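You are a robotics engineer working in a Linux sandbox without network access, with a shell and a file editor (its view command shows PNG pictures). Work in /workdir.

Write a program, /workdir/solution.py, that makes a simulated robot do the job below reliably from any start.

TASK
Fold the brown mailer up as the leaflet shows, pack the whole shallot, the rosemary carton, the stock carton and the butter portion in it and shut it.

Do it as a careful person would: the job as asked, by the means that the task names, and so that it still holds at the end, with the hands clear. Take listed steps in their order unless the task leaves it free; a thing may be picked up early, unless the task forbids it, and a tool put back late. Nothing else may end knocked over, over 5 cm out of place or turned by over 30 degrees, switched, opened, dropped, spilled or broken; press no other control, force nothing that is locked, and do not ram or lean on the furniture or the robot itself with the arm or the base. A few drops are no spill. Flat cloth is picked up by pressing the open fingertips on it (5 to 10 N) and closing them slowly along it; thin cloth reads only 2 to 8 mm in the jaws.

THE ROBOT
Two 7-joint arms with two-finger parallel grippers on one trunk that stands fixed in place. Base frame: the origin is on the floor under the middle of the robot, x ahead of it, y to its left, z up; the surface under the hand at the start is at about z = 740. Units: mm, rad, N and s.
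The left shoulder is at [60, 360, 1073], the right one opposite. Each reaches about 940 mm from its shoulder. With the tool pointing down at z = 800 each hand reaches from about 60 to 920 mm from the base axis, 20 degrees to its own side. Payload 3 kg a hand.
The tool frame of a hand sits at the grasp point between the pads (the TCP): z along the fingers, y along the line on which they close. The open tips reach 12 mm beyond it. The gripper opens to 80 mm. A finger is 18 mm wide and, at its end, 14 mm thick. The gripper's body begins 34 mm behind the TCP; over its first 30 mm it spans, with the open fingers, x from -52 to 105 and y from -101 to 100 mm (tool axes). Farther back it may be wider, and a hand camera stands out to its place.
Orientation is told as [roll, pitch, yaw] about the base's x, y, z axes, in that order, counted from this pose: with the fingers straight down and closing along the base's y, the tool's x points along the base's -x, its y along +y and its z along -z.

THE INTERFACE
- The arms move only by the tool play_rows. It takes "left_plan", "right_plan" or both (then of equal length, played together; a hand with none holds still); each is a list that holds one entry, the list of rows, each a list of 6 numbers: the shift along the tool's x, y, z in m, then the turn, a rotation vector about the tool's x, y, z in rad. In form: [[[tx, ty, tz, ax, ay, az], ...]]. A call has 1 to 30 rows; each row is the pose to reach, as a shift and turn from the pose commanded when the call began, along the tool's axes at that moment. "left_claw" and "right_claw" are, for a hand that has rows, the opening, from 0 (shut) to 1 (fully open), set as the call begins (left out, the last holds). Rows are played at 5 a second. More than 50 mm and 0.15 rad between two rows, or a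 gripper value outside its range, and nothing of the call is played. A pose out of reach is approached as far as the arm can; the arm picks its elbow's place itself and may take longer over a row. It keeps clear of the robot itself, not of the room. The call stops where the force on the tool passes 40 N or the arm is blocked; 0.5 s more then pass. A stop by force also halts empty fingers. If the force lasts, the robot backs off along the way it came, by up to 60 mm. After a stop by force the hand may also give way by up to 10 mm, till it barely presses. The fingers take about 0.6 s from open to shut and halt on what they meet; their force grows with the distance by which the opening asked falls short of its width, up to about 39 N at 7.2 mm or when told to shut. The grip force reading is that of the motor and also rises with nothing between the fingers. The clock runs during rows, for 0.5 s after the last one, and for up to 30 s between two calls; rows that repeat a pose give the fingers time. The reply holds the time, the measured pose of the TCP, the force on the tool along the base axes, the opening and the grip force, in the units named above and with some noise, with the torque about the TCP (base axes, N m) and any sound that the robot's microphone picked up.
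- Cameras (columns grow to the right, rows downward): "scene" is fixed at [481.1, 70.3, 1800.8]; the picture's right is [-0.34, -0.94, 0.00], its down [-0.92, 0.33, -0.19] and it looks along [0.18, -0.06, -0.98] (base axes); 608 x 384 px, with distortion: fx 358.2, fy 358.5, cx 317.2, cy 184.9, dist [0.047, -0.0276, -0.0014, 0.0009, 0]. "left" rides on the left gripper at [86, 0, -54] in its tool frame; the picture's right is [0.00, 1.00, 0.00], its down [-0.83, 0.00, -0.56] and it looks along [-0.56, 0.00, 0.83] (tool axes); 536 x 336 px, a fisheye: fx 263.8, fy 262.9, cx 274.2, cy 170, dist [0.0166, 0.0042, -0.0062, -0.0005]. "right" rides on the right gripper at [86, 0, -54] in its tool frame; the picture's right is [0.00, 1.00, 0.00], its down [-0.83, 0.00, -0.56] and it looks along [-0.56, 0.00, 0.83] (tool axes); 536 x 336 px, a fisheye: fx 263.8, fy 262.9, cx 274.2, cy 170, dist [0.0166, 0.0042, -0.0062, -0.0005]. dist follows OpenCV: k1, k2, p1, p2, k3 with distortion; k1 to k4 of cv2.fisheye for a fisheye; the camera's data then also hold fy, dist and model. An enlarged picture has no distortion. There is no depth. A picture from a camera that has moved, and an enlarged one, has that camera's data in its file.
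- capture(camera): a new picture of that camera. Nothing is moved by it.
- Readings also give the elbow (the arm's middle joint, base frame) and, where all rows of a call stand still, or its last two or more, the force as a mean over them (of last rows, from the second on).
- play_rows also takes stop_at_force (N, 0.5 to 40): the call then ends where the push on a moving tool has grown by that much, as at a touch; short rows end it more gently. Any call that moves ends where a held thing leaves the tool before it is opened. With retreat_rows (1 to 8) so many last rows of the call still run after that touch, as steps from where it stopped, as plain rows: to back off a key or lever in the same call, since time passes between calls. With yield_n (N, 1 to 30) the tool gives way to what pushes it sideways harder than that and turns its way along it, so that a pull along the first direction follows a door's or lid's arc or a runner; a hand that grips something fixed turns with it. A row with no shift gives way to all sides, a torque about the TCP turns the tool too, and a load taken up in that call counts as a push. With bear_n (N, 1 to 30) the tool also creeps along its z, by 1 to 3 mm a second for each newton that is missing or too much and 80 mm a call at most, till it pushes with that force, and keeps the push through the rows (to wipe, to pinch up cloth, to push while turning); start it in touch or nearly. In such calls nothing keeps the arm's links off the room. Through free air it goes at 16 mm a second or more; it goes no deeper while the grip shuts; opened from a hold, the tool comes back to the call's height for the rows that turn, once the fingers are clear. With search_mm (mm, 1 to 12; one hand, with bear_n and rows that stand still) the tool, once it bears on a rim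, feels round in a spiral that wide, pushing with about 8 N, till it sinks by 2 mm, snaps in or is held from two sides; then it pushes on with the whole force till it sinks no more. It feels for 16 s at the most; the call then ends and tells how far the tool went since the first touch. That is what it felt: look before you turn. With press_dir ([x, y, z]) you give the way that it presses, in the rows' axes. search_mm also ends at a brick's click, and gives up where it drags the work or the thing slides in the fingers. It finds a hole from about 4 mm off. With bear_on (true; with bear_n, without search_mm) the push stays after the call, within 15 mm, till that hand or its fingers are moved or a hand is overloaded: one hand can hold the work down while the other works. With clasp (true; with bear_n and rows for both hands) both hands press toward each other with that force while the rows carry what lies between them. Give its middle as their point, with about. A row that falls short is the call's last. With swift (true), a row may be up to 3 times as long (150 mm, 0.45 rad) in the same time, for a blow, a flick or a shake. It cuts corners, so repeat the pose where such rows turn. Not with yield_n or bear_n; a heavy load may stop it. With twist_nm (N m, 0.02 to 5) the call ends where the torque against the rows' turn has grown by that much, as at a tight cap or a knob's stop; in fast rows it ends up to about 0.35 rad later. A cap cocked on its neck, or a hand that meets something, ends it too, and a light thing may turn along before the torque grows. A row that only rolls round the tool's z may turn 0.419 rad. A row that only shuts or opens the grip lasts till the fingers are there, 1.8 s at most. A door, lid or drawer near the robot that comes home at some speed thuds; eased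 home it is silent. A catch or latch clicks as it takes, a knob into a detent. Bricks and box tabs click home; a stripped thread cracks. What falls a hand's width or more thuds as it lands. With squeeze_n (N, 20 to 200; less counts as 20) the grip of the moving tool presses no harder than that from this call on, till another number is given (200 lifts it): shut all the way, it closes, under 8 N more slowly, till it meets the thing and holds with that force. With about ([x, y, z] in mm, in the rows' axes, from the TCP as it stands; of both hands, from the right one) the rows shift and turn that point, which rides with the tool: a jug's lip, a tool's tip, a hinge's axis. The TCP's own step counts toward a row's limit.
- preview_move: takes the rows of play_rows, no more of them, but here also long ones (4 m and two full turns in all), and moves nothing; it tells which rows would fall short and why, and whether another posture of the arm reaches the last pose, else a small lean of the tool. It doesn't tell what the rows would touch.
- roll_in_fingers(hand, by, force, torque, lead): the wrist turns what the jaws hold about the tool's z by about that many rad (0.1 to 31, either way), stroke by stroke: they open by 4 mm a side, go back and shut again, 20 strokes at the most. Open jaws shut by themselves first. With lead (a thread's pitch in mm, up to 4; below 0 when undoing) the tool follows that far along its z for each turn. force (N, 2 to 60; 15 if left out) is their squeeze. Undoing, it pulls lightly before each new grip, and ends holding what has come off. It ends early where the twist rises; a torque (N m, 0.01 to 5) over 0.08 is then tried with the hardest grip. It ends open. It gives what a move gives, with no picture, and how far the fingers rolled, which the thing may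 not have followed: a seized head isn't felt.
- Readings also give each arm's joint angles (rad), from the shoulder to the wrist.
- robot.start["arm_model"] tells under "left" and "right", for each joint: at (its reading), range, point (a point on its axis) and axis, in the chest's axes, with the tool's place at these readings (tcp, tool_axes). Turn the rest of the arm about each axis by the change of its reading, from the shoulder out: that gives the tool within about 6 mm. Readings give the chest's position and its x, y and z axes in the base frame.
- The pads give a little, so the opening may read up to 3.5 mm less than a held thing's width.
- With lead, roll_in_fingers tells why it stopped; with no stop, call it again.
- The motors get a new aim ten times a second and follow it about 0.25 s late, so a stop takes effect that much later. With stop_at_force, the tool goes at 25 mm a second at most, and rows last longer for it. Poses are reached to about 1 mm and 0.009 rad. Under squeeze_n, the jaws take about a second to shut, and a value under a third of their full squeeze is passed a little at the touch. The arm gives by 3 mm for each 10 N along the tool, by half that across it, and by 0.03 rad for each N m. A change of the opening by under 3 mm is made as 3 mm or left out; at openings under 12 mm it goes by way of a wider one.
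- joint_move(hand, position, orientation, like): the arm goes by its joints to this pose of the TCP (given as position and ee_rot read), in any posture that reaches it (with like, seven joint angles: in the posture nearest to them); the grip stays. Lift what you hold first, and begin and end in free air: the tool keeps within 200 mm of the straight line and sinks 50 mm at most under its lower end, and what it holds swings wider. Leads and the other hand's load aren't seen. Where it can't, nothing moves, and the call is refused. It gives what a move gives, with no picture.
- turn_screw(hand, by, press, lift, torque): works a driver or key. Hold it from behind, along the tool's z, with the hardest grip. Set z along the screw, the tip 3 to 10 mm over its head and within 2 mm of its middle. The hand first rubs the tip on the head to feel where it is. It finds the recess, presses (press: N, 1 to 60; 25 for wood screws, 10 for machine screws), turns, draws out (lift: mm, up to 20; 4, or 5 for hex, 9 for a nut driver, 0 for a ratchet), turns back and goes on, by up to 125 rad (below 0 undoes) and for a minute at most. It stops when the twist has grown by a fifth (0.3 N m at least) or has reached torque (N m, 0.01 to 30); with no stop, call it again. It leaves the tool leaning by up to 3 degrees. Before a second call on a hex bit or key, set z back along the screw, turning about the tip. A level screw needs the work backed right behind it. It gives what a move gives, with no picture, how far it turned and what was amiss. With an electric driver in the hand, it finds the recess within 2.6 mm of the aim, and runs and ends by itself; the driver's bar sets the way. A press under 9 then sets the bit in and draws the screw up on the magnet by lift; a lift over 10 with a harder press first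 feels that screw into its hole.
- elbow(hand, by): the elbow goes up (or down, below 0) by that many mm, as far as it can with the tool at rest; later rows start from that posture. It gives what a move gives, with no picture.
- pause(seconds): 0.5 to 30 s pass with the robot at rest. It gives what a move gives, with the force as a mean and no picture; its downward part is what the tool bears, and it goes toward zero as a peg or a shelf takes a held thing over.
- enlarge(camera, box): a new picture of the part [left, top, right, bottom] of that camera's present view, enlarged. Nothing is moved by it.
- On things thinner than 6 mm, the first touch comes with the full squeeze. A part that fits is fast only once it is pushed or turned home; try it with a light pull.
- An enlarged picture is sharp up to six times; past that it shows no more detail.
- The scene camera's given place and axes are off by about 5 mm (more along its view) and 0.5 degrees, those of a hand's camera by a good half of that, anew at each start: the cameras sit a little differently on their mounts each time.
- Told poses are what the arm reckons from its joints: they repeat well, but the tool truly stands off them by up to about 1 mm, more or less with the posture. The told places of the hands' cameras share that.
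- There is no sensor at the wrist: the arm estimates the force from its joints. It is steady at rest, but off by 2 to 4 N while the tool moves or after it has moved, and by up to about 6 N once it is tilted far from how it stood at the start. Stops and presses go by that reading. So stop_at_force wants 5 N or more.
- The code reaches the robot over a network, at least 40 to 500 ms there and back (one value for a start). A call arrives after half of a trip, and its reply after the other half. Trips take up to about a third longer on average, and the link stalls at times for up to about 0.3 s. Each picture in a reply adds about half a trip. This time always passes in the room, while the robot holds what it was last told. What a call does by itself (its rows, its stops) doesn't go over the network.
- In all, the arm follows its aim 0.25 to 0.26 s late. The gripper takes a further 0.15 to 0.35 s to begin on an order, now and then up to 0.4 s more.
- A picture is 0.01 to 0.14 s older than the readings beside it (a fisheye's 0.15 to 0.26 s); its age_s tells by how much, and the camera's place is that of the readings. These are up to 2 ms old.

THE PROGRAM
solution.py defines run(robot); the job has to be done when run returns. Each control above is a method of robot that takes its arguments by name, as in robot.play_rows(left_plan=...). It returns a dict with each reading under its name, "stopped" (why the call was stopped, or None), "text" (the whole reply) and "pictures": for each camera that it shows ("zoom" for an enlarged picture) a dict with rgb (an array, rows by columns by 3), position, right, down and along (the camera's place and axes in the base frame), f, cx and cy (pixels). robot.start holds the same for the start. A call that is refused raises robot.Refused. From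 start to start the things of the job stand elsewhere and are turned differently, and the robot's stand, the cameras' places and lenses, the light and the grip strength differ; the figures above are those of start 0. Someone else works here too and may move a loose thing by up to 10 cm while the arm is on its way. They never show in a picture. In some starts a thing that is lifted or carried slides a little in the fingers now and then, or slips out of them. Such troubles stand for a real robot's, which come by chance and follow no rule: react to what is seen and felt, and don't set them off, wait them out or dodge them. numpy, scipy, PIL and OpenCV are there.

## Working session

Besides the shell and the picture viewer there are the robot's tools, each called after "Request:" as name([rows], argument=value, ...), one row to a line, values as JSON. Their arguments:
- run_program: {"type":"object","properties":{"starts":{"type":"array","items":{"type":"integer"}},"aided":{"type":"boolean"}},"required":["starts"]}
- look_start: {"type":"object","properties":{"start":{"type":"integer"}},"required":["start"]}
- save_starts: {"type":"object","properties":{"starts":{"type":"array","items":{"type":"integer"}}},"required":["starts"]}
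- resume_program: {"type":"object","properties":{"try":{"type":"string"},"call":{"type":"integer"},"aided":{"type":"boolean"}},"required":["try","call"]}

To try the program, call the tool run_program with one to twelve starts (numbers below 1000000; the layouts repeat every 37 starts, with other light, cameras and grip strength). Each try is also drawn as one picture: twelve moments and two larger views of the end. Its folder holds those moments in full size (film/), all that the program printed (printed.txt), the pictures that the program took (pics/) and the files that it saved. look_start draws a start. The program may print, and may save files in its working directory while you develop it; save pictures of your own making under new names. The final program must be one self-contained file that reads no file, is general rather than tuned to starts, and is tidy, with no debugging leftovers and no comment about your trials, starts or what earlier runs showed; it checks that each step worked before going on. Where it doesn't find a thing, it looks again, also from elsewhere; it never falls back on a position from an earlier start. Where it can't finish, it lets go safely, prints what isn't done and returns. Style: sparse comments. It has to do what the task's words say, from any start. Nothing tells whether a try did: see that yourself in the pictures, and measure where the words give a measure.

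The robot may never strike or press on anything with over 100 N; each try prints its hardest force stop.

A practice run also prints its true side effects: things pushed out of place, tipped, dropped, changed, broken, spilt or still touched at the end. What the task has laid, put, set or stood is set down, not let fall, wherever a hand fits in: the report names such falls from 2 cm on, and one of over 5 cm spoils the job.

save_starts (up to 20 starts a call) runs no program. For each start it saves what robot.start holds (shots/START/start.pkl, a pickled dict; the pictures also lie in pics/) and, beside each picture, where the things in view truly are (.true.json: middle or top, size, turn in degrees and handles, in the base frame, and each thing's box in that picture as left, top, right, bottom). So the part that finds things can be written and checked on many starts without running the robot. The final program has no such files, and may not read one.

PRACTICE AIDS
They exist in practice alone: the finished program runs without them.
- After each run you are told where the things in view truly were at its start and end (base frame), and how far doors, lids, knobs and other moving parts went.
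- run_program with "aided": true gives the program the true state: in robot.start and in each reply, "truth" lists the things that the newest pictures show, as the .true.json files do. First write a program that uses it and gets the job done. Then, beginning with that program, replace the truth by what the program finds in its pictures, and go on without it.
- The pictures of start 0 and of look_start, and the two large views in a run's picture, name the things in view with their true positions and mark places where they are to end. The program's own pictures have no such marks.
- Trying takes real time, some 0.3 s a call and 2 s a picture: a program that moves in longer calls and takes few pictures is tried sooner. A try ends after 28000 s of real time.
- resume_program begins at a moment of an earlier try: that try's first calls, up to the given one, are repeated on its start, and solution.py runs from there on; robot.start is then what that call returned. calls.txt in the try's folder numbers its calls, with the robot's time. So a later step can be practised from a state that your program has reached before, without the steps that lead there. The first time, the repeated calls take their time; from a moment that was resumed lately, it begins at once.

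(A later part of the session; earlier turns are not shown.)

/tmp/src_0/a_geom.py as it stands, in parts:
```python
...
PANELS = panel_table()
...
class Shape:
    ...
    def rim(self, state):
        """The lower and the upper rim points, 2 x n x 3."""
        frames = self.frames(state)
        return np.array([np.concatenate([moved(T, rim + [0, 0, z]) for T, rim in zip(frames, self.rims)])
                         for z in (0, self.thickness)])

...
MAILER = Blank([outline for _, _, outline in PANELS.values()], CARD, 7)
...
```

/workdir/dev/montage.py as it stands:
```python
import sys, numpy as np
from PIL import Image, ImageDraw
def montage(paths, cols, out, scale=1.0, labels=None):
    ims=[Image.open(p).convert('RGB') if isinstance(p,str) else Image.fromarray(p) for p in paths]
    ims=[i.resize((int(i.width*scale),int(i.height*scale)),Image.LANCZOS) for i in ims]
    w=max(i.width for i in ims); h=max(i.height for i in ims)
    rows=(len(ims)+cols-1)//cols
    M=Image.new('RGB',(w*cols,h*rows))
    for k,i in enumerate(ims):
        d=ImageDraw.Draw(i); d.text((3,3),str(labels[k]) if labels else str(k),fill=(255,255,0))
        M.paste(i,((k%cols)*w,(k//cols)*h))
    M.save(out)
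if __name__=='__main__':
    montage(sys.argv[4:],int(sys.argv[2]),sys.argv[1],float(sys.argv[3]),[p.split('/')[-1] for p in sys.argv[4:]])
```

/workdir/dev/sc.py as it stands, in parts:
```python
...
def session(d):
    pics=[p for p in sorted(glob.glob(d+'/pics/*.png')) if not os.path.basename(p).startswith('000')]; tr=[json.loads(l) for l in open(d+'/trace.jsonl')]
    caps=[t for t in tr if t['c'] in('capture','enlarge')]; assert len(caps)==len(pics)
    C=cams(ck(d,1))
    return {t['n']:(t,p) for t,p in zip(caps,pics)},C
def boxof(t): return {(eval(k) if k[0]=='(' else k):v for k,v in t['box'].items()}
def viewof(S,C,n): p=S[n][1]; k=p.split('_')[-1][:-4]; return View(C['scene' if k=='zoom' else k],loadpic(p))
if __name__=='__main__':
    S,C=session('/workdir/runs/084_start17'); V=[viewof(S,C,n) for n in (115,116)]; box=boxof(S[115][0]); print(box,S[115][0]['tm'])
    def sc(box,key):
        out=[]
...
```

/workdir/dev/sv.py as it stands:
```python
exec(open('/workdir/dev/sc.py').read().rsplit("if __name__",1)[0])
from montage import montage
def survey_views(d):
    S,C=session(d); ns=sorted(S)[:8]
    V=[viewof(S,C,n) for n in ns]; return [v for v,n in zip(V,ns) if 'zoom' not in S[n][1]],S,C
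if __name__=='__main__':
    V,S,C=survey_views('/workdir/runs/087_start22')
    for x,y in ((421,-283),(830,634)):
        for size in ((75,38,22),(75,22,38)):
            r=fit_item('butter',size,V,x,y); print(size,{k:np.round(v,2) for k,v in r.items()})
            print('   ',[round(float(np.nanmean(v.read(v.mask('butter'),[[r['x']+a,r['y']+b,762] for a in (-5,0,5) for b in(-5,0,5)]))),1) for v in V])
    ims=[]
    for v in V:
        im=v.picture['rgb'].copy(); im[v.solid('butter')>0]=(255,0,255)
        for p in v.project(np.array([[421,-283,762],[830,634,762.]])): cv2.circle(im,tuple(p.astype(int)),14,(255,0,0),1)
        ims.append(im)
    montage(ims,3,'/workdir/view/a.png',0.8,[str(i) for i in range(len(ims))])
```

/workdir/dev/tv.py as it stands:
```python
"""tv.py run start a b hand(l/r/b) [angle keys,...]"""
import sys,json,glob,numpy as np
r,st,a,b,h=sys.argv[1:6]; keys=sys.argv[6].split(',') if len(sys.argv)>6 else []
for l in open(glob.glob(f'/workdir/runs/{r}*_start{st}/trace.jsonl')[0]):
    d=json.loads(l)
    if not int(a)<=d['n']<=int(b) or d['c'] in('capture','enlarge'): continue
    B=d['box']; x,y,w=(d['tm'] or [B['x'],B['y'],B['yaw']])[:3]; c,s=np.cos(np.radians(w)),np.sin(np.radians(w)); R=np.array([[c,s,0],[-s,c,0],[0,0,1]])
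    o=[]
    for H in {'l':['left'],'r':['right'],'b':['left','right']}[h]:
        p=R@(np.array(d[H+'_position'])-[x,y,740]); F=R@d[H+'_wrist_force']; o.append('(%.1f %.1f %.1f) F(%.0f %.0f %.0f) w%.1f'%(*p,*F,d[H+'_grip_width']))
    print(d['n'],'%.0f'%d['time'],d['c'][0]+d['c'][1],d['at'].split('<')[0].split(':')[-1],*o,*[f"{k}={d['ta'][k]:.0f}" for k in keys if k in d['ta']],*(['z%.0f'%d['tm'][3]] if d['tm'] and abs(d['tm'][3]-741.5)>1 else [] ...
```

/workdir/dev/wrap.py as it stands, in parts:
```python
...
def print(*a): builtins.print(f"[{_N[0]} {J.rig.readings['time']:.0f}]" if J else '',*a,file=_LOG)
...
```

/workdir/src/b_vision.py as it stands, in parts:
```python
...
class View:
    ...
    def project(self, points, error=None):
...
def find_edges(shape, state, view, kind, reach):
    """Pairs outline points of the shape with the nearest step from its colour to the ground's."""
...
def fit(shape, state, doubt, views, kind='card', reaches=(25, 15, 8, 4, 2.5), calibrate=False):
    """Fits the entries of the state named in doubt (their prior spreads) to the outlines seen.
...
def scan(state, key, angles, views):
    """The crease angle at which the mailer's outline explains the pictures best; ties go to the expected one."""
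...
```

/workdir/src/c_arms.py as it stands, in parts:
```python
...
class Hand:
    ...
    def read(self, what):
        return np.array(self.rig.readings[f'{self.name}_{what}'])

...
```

```bash
cd /workdir && sed -n '1461p;1463p;1802p;1918p' solution.py; python3 dev/tv.py 089 68 444 450 l | cut -c1-120; python3 dev/tv.py 089 56 420 424 l;  python3 dev/tv.py 089 59 472 476 l; echo; python3 dev/tv.py 089 41 270 284 l Lo,Lt,Li; python3 dev/tv.py 089 67 265 274 l Lo,Lt,Li; grep -B2 -A3 "not seen clearly" runs/089_start41/log.txt runs/089_start59/log.txt | cut -d- -f2- | cut -c1-210
```

```text
        if not self.work({hand: over(21)}, speed=4, stop_at_force=7) and slide:
        self.release(hand, 7)
                move((104, 28, -7), speed=1, opening=0, hold=2)
            self.work({hand: [on_lid(s, 73.9, 23), on_lid(s, 77.9, 13)]}, speed=2, spin=2.3, hold=1)
444 898 pl 1458 (4.5 -30.6 84.4) F(2 0 -2) w33.0  
445 898 pl 1460 (4.8 -30.8 57.9) F(2 -0 -2) w33.0  
446 901 pl 1461 (4.8 -30.2 36.9) F(1 -1 -0) w33.0  STOP
447 902 pl 1463 (4.9 -30.5 37.0) F(2 -1 -0) w34.9  STOP
448 903 pl 1463 (5.6 -29.9 37.4) F(2 -0 -1) w39.8  
449 904 pl 1463 (5.6 -29.9 37.4) F(2 -0 -1) w39.8  
450 906 pl 1463 (4.4 -30.5 132.8) F(2 0 -2) w39.8  
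420 969 pl 1458 (4.7 -29.0 84.1) F(2 -2 0) w33.0  
421 970 pl 1460 (5.0 -29.2 57.7) F(2 -2 2) w33.0  
422 973 pl 1461 (4.7 -30.1 37.0) F(1 -2 2) w33.0  STOP
423 974 pl 1463 (4.8 -30.0 37.1) F(1 -2 2) w39.9  
424 976 pl 1463 (4.4 -30.6 132.0) F(2 -3 -0) w39.9  
472 884 pl 1458 (4.4 -31.6 84.0) F(0 3 -3) w32.8  
473 885 pl 1460 (4.6 -31.9 57.5) F(-1 1 -3) w32.8  
474 886 pl 1461 (5.3 -31.6 36.7) F(-0 1 -1) w32.8  STOP
475 888 pl 1463 (5.4 -31.7 36.7) F(0 1 -1) w39.8  
476 889 pl 1463 (5.3 -31.7 132.3) F(-1 2 -2) w39.8  

270 644 pl 1793 (-103.9 -1.3 70.3) F(-6 2 11) w43.4 Lo=0 Lt=-0  
271 645 pl 1793 (-106.4 -1.4 70.2) F(-6 3 11) w43.6 Lo=0 Lt=-0  
272 647 pl 1793 (-106.4 -1.4 70.0) F(-5 3 10) w43.2 Lo=0 Lt=-0  
273 649 pl 1793 (-106.1 -1.4 70.0) F(-6 2 10) w43.2 Lo=0 Lt=-0  
274 651 pl 1793 (-105.8 -1.1 69.9) F(-5 3 10) w43.4 Lo=1 Lt=-0  
275 652 pl 1793 (-101.2 -2.0 69.8) F(-5 3 -0) w43.9 Lo=0 Lt=-0  STOP
276 654 pl 1793 (-101.9 -1.7 69.6) F(-5 4 7) w43.7 Lo=0 Lt=-0  
277 656 pl 1793 (-102.6 -1.7 69.6) F(-5 4 8) w43.6 Lo=0 Lt=-0  
278 658 pl 1808 (-102.6 -1.7 69.5) F(-5 4 8) w43.6 Lo=0 Lt=-0  
279 659 pl 1793 (-102.6 -1.7 69.5) F(-5 4 7) w43.6 Lo=0 Lt=-0  
280 661 pl 1810 (-104.3 -1.7 69.4) F(-5 3 6) w43.7 Lo=0 Lt=-0  
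281 663 pl 1793 (-104.2 -1.7 69.4) F(-5 4 6) w43.7 Lo=0 Lt=-0  
282 665 pl 1793 (-104.3 -1.7 69.4) F(-5 4 6) w43.7 Lo=0 Lt=-0  
283 666 pl 1793 (-104.3 -1.7 69.4) F(-5 4 6) w43.7 Lo=0 Lt=-0  
284 668 pl 1793 (-104.3 -1.7 69.4) F(-5 4 5) w43.7 Lo=0 Lt=-0  
265 597 pl 1793 (-105.2 0.2 69.8) F(3 -1 14) w43.5 Lo=0 Lt=-0  
266 598 pl 1793 (-106.3 0.2 69.6) F(3 -1 12) w43.5 Lo=0 Lt=-0  
267 601 pl 1793 (-106.2 0.0 69.5) F(2 -1 13) w43.5 Lo=0 Lt=-0  
268 603 pl 1793 (-106.0 0.4 69.4) F(2 -0 12) w43.7 Lo=1 Lt=-0  
269 604 pl 1793 (-102.1 0.4 69.3) F(4 -1 1) w44.1 Lo=0 Lt=-0  STOP
270 605 pl 1793 (-101.5 0.4 69.5) F(4 -1 4) w44.1 Lo=0 Lt=-0  
271 606 pl 1793 (-101.5 0.4 69.5) F(4 -1 4) w44.1 Lo=0 Lt=-0  
272 608 pl 1793 (-102.4 0.6 69.5) F(4 0 8) w44.1 Lo=0 Lt=-0  
273 610 pl 1808 (-102.6 0.4 69.4) F(4 -0 8) w43.9 Lo=0 Lt=-0  
274 610 pl 1793 (-102.6 0.4 69.4) F(4 -1 8) w43.9 Lo=0 Lt=-0  
[312 714]   obs confirm:1316<hold:1684 sh0.86 n190 sp0.4 (480 -1 -89) err(0.1 -1.3 -0.1) front=90/90 back=89/88 Lfe=84/79 Lbe=82/79 Rfe=90/90 Rbe=90 Ro=90/90 Rt=81/81 Ri=99/99
[325 742]   obs raise_side:1762<fold_side:1721 sh0.77 n235 sp0.4 (480 -1 -89) err(-1.2 -0.5 0.2) front=90/90 back=89 Lfe=84/87 Lbe=82/85 Lo=47/47 Lt=30/22 Li=0/4 Rfe=90/90 Rbe=90 Ro=90/90 Rt=81/81 Ri=99/98
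runs/089_start41/log.txt:[325 742] Trouble: the mailer is not seen clearly
[338 766]   obs 1999 sh0.97 n387 sp0.4 (479 -2 -89) err(0.6 -1.0 0.4) front=90 back=89 Lfe=83 Lbe=81 Lo=46/47 Lt=26/22 Li=2/4 Rfe=90 Rbe=90 Ro=90/90 Rt=81/81 Ri=99
[343 773]   obs confirm:1316<pinch:1573 sh0.96 n287 sp0.4 (478 -1 -89) err(-0.3 -1.7 0.3) front=90/90 back=89/88 Lfe=83/87 Lbe=82 Lo=46 Lt=27 Li=2 Rfe=90/90 Rbe=90 Ro=90/90 Rt=81/81 Ri=99/98
[350 782]   obs confirm:1316<hold:1684 sh0.93 n185 sp0.5 (478 -1 -89) err(-0.3 -0.9 -0.3) front=90/90 back=89/88 Lfe=83/87 Lbe=82/85 Lo=46/47 Lt=28 Li=3 Rfe=90/90 Rbe=90 Ro=90/90 Rt=81/81 Ri=99/98
-
[324 648]   obs confirm:1316<hold:1684 sh0.87 n214 sp0.4 (490 -6 -92) err(-0.3 0.2 -0.3) front=90/89 back=89/89 Lfe=80/78 Lbe=81/79 Rfe=90 Rbe=90/90 Ro=90/90 Rt=81/81 Ri=99/98
[337 674]   obs raise_side:1762<fold_side:1721 sh0.70 n172 sp0.5 (490 -6 -92) err(-1.9 0.2 0.5) front=90/90 back=89 Lfe=80/87 Lbe=81/85 Lo=47/47 Lt=30/22 Li=0/6 Rfe=90 Rbe=90/90 Ro=90/90 Rt=81/81 Ri=99/98
runs/089_start59/log.txt:[337 674] Trouble: the mailer is not seen clearly
[350 693]   obs 1999 sh0.95 n381 sp0.5 (490 -7 -92) err(-0.7 0.1 -0.1) front=90 back=89 Lfe=80 Lbe=81 Lo=47/46 Lt=25/22 Li=1/6 Rfe=90 Rbe=90 Ro=90/90 Rt=81/81 Ri=99/98
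[355 698]   obs confirm:1316<pinch:1573 sh0.97 n307 sp0.4 (490 -7 -92) err(-0.4 -0.1 -0.4) front=90/90 back=89/88 Lfe=80/87 Lbe=81 Lo=46 Lt=25 Li=1 Rfe=90 Rbe=90/90 Ro=90/90 Rt=81/81 Ri=99/98
[362 705]   obs confirm:1316<hold:1684 sh0.95 n166 sp0.5 (490 -7 -93) err(-0.2 0.3 -0.4) front=90/90 back=89/88 Lfe=79/87 Lbe=81/85 Lo=46 Lt=26 Li=2 Rfe=90 Rbe=90/90 Ro=90/90 Rt=81/81 Ri=99/98
```

```bash
cd /workdir/dev && grep -h "obs raise_side" ../runs/08[7-9]*/log.txt | sed -E 's/.*(sh[0-9.]+ n[0-9]+).*err\([^)]*\)/\1/; s/ (front|back|[LR][fb]e)=[^ ]*//g' | cut -c1-100 | awk '{printf "%s %s | ", $1,$2} END {print ""}'; cat > ob.py <<'E'
exec(open('/workdir/dev/sv.py').read().rsplit("if __name__",1)[0])
d,n=sys.argv[1],int(sys.argv[2]); unsure=eval(sys.argv[3])
S,C=session(d); V=[viewof(S,C,k) for k in (n,n+1)]; box=boxof(S[n][0]); print(S[n][0]['ta'])
doubt={'x':15,'y':15,'yaw':6}
box=fit(MAILER,box,doubt,V)[0]
for name in unsure: box[name]=scan(box,name,range(0,103,6),V); print(name,box[name])
doubt.update({name:5 for name in PANELS if name in unsure or box.get(name) and name not in('front','back') and name[1]==unsure[0][1]})
box,sp,sh,cnt=fit(MAILER,box,doubt,V); print({k:round(float(box[k]),1) for k in doubt},sh,cnt)
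ims=[]
for v in V:
    im=cv2.resize(v.picture['rgb'],None,fx=1.4,fy=1.4); r=find_edges(MAILER,box,v,'card',2.5); print(len(r[0]),r[4])
    for p in v.project(MAILER.rim(box)[1]): cv2.circle(im,tuple((p*1.4).astype(int)),1,(255,0,0),-1)
    for p in r[3]: cv2.circle(im,tuple((p*1.4).astype(int)),1,(0,255,0),-1)
    ims.append(im[::-1,::-1])
montage(ims,2,'/workdir/view/a.png',1,['l','r'])
E
python3 ob.py ../runs/089_start59 335 "[('outer',-1),('top',-1)]"
```

```text
sh1.00 n137 | sh1.00 n149 | sh1.00 n118 | sh0.99 n125 | sh0.98 n125 | sh0.97 n105 | sh0.95 n125 | sh0.99 n149 | sh0.90 n94 | sh0.99 n103 | sh0.99 n114 | sh0.81 n248 | sh0.95 n94 | sh1.00 n139 | sh0.99 n118 | sh0.85 n190 | sh1.00 n112 | sh0.99 n157 | sh0.98 n124 | sh0.97 n117 | sh0.98 n101 | sh0.77 n235 | sh0.99 n124 | sh0.98 n150 | sh0.97 n130 | sh0.70 n172 | sh1.00 n126 | sh0.90 n145 | sh0.98 n111 | sh0.98 n134 | 
{'front': 90.0, 'Lfe': 87.1, 'Lbe': 84.6, 'Lo': 46.7, 'Lt': 21.7, 'Li': 5.7, 'Rbe': 89.6, 'Ro': 89.6, 'Rt': 81.0, 'Ri': 98.3}
('outer', -1) 48
('top', -1) 24
{'x': 487.3, 'y': -7.6, 'yaw': -90.7, ('front ear', -1): 80.1, ('back ear', -1): 79.2, ('outer', -1): 47.4, ('top', -1): 23.9} 0.72 108
33 24
71 17
```

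View /workdir/view/a.png

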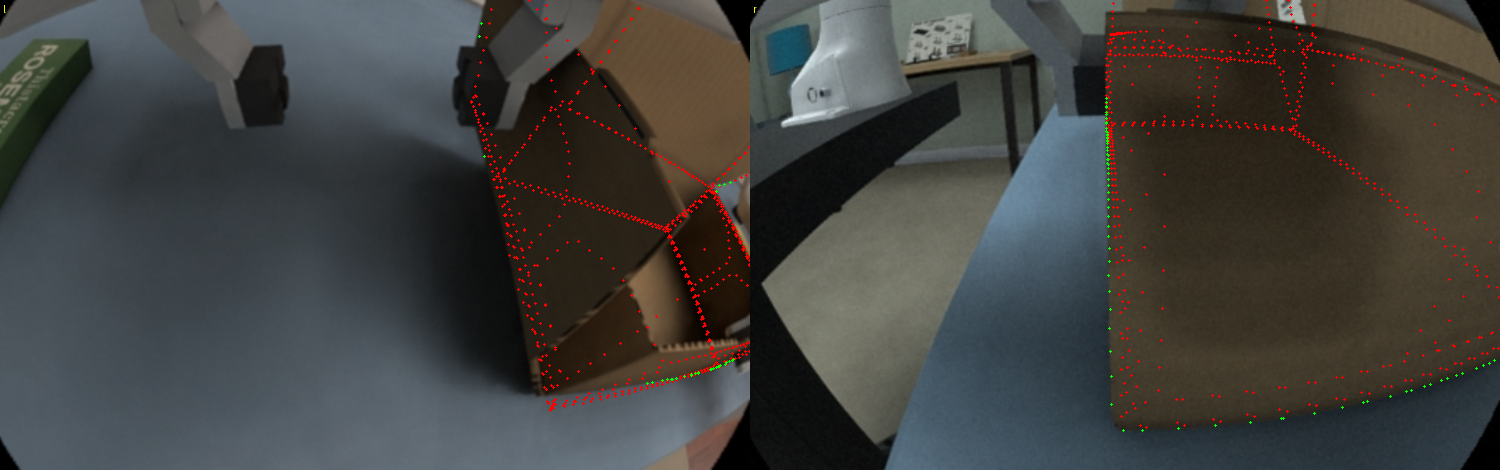

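```bash
cd /workdir && ls view | head -40; ls runs/003*/pics runs/004*/pics 2>/dev/null | head -40; ls *.md *.txt 2>/dev/null
```

```text
a.png
flat.npy
m0.png
m1.png
runs/003_start0/pics:
000_left.json
000_left.png
000_right.json
000_right.png
000_scene.json
000_scene.png
001_zoom.json
001_zoom.png
002_zoom.json
002_zoom.png
003_zoom.json
003_zoom.png
004_zoom.json
004_zoom.png
005_zoom.json
005_zoom.png
006_zoom.json
006_zoom.png
007_zoom.json
007_zoom.png

runs/004_start0/pics:
000_left.json
000_left.png
000_right.json
000_right.png
000_scene.json
000_scene.png
002_scene.json
002_scene.png
003_zoom.json
003_zoom.png
004_zoom.json
004_zoom.png
005_zoom.json
005_zoom.png
006_zoom.json
006_zoom.png
007_zoom.json
```

```bash
cd /workdir; wc -l src/*.py; cat src/a_geom.py
```

```text
  206 src/a_geom.py
  326 src/b_vision.py
  325 src/c_arms.py
  162 src/d_poses.py
  134 src/e_plan.py
  786 src/f_job.py
 1939 total
"""Fold the mailer, pack the four groceries and shut it."""
import re

import cv2
import numpy as np
from numpy.linalg import inv, norm
from scipy.spatial.transform import Rotation

TABLE = 740.0
CARD = 3.2
SIDE = {'left': 1, 'right': -1}
OTHER = {'left': 'right', 'right': 'left'}
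DOWN = np.diag([-1.0, 1.0, -1.0])


class Failed(Exception):
    """A step could not be completed."""


# Geometry: millimetres and degrees, poses as 4 x 4 matrices.

def cos(a):
    return np.cos(np.radians(a))


def sin(a):
    return np.sin(np.radians(a))


def wrap(a, period=360):
    return (a + period / 2) % period - period / 2


def turn(x=0.0, y=0.0, z=0.0):
    return cv2.Rodrigues(np.radians([float(x), float(y), float(z)]))[0]


def turn_of(R):
    return Rotation.from_matrix(R).as_rotvec(degrees=True)


def pose(p, R=None):
    T = np.eye(4)
    T[:3, 3] = p
    if R is not None:
        T[:3, :3] = R
    return T


def axes(x, z):
    z = np.asarray(z, float) / norm(z)
    x = np.asarray(x, float) - z * np.dot(x, z)
    x /= norm(x)
    return np.c_[x, np.cross(z, x), z]


def moved(T, points):
    return np.asarray(points, float) @ T[:3, :3].T + T[:3, 3]


def on_table(x, y, yaw=0.0):
    return pose([x, y, TABLE], turn(z=yaw))


def yaw_of(T):
    return np.degrees(np.arctan2(T[1, 0], T[0, 0]))


def above(x, y, height, yaw=0.0, pitch=0.0):
    return pose([x, y, TABLE + height], turn(z=yaw) @ turn(y=pitch) @ DOWN)


def up(T, d):
    return pose([0, 0, d]) @ T


def back(T, d):
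    return T @ pose([0, 0, -d])


def apart(A, B):
    return norm(A[:3, 3] - B[:3, 3]), norm(turn_of(A[:3, :3].T @ B[:3, :3]))


def blend(A, B, t):
    R = A[:3, :3] @ turn(*turn_of(A[:3, :3].T @ B[:3, :3]) * t)
    return pose(A[:3, 3] + (B[:3, 3] - A[:3, 3]) * t, R)


def direct(A, B, n=5):
    return [blend(A, B, t) for t in np.linspace(0, 1, n + 1)]


def steps(keys, n):
    """n even steps from each key to the next, without the first key."""
    keys = np.asarray(keys, float)
    return [a + (b - a) * t for a, b in zip(keys, keys[1:]) for t in np.arange(1, n + 1) / n]


def grid(*ranges):
    return np.stack(np.meshgrid(*ranges, indexing='ij'), -1).reshape(-1, len(ranges)).astype(float)


def rectangle(u0, u1, v0, v1):
    return [(u0, v0), (u1, v0), (u1, v1), (u0, v1)]


def depth_in(outline, points):
    """How far each point lies inside a convex outline (negative outside)."""
    a = np.asarray(outline, float)
    e = np.roll(a, -1, 0) - a
    d = np.asarray(points)[:, None, :2] - a
    cross = (e[:, 0] * d[..., 1] - e[:, 1] * d[..., 0]) / norm(e, axis=1)
    return np.maximum(cross.min(1), (-cross).min(1))


# The mailer's frame: origin under the middle of its floor, u to the right, v toward the lid.
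# Side s is -1 (left) or 1 (right). A crease is given by a point on it and its outward normal.

def crease(u, v, nu, nv, angle):
    p = np.array([u, v, CARD / 2])
    R = turn(nv * angle, -nu * angle)
    return pose(p - R @ p, R)


def panel_table():
    ear = [(105, 72), (169, 72), (169, 114), (145, 127), (105, 130)]
    wing = [(97, 133.5), (107, 136), (124.5, 150), (140, 172.5), (150.3, 191), (150.3, 240.5), (97, 259.3)]
    flap = [(-92, 266.6), (92, 266.6), (92, 305), (86, 317), (72, 323), (-72, 323), (-86, 317), (-92, 305)]
    table = {
        'floor': (None, (0, 0, 0, 0), rectangle(-108.2, 108.2, -69, 69)),
        'front': ('floor', (0, -69, 0, -1), rectangle(-105, 105, -132, -69)),
        'back': ('floor', (0, 69, 0, 1), rectangle(-105, 105, 69, 132.2)),
        'lid': ('back', (0, 132.2, 0, 1), rectangle(-97, 97, 132.2, 266.6)),
        'flap': ('lid', (0, 266.6, 0, 1), flap)}
    for s in (-1, 1):
        for name, parent, u, outline in (
                ('front ear', 'front', 105, [(u, -v) for u, v in ear]),
                ('back ear', 'back', 105, ear),
                ('wing', 'lid', 97, wing),
                ('outer', 'floor', 108.2, rectangle(108.2, 171.3, -70, 70)),
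                ('top', ('outer', s), 171.3, rectangle(171.3, 178, -66.5, 66.5)),
                ('inner', ('top', s), 178, [(178, -66), (239, -63), (239, 63), (178, 66)])):
            table[name, s] = parent, (s * u, 0, s, 0), [(s * a, b) for a, b in outline]
    return table


PANELS = panel_table()


def fold(name, angle):
    return crease(*PANELS[name][1], angle)


class Shape:
    """Flat slabs, sampled along their rims and over their faces. The state holds x, y, yaw and angles."""

    def __init__(self, outlines, thickness, spacing):
        self.thickness = thickness
        self.rims, self.faces = [], []
        for outline in outlines:
            a = np.asarray(outline, float)
            rim = [p + (q - p) * (k + 0.5) / n
                   for p, q in zip(a, np.roll(a, -1, 0))
                   for n in [max(1, round(norm(q - p) / spacing))] for k in range(n)]
            self.rims.append(np.c_[rim, np.zeros(len(rim))])
            cells = grid(*[np.arange(lo + spacing, hi, 2 * spacing) for lo, hi in zip(a.min(0), a.max(0))])
            cells = cells[depth_in(a, cells) > 0] if len(cells) else cells
            self.faces.append(np.c_[cells, np.full(len(cells), thickness / 2)])
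        ends = np.cumsum([0] + [len(rim) for rim in self.rims])
        self.spans = [np.arange(a, b) for a, b in zip(ends, ends[1:])]
        self.next = np.concatenate([np.roll(span, -1) for span in self.spans])
        self.prior = np.concatenate([np.roll(span, 1) for span in self.spans])

    def frames(self, state):
        return [up(frame_of(state), state.get('rise', 0))]

    def rim(self, state):
        """The lower and the upper rim points, 2 x n x 3."""
        frames = self.frames(state)
        return np.array([np.concatenate([moved(T, rim + [0, 0, z]) for T, rim in zip(frames, self.rims)])
                         for z in (0, self.thickness)])

    def face(self, state):
        return np.concatenate([moved(T, face) for T, face in zip(self.frames(state), self.faces)])


class Blank(Shape):
    def frames(self, state):
        placed = {None: frame_of(state)}
        for name, (parent, _, _) in PANELS.items():
            placed[name] = placed[parent] @ fold(name, state[name]) if state.get(name) else placed[parent]
        return [placed[name] for name in PANELS]


def frame_of(state):
    return on_table(state['x'], state['y'], state['yaw'])


def placed_at(state, M):
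    return {**state, 'x': M[0, 3], 'y': M[1, 3], 'yaw': yaw_of(M)}


MAILER = Blank([outline for _, _, outline in PANELS.values()], CARD, 7)

GOODS = {'butter': (75, 38, 22), 'rosemary': (120, 45, 22), 'stock': (88, 34, 22), 'shallot': (54, 34, 31)}
```

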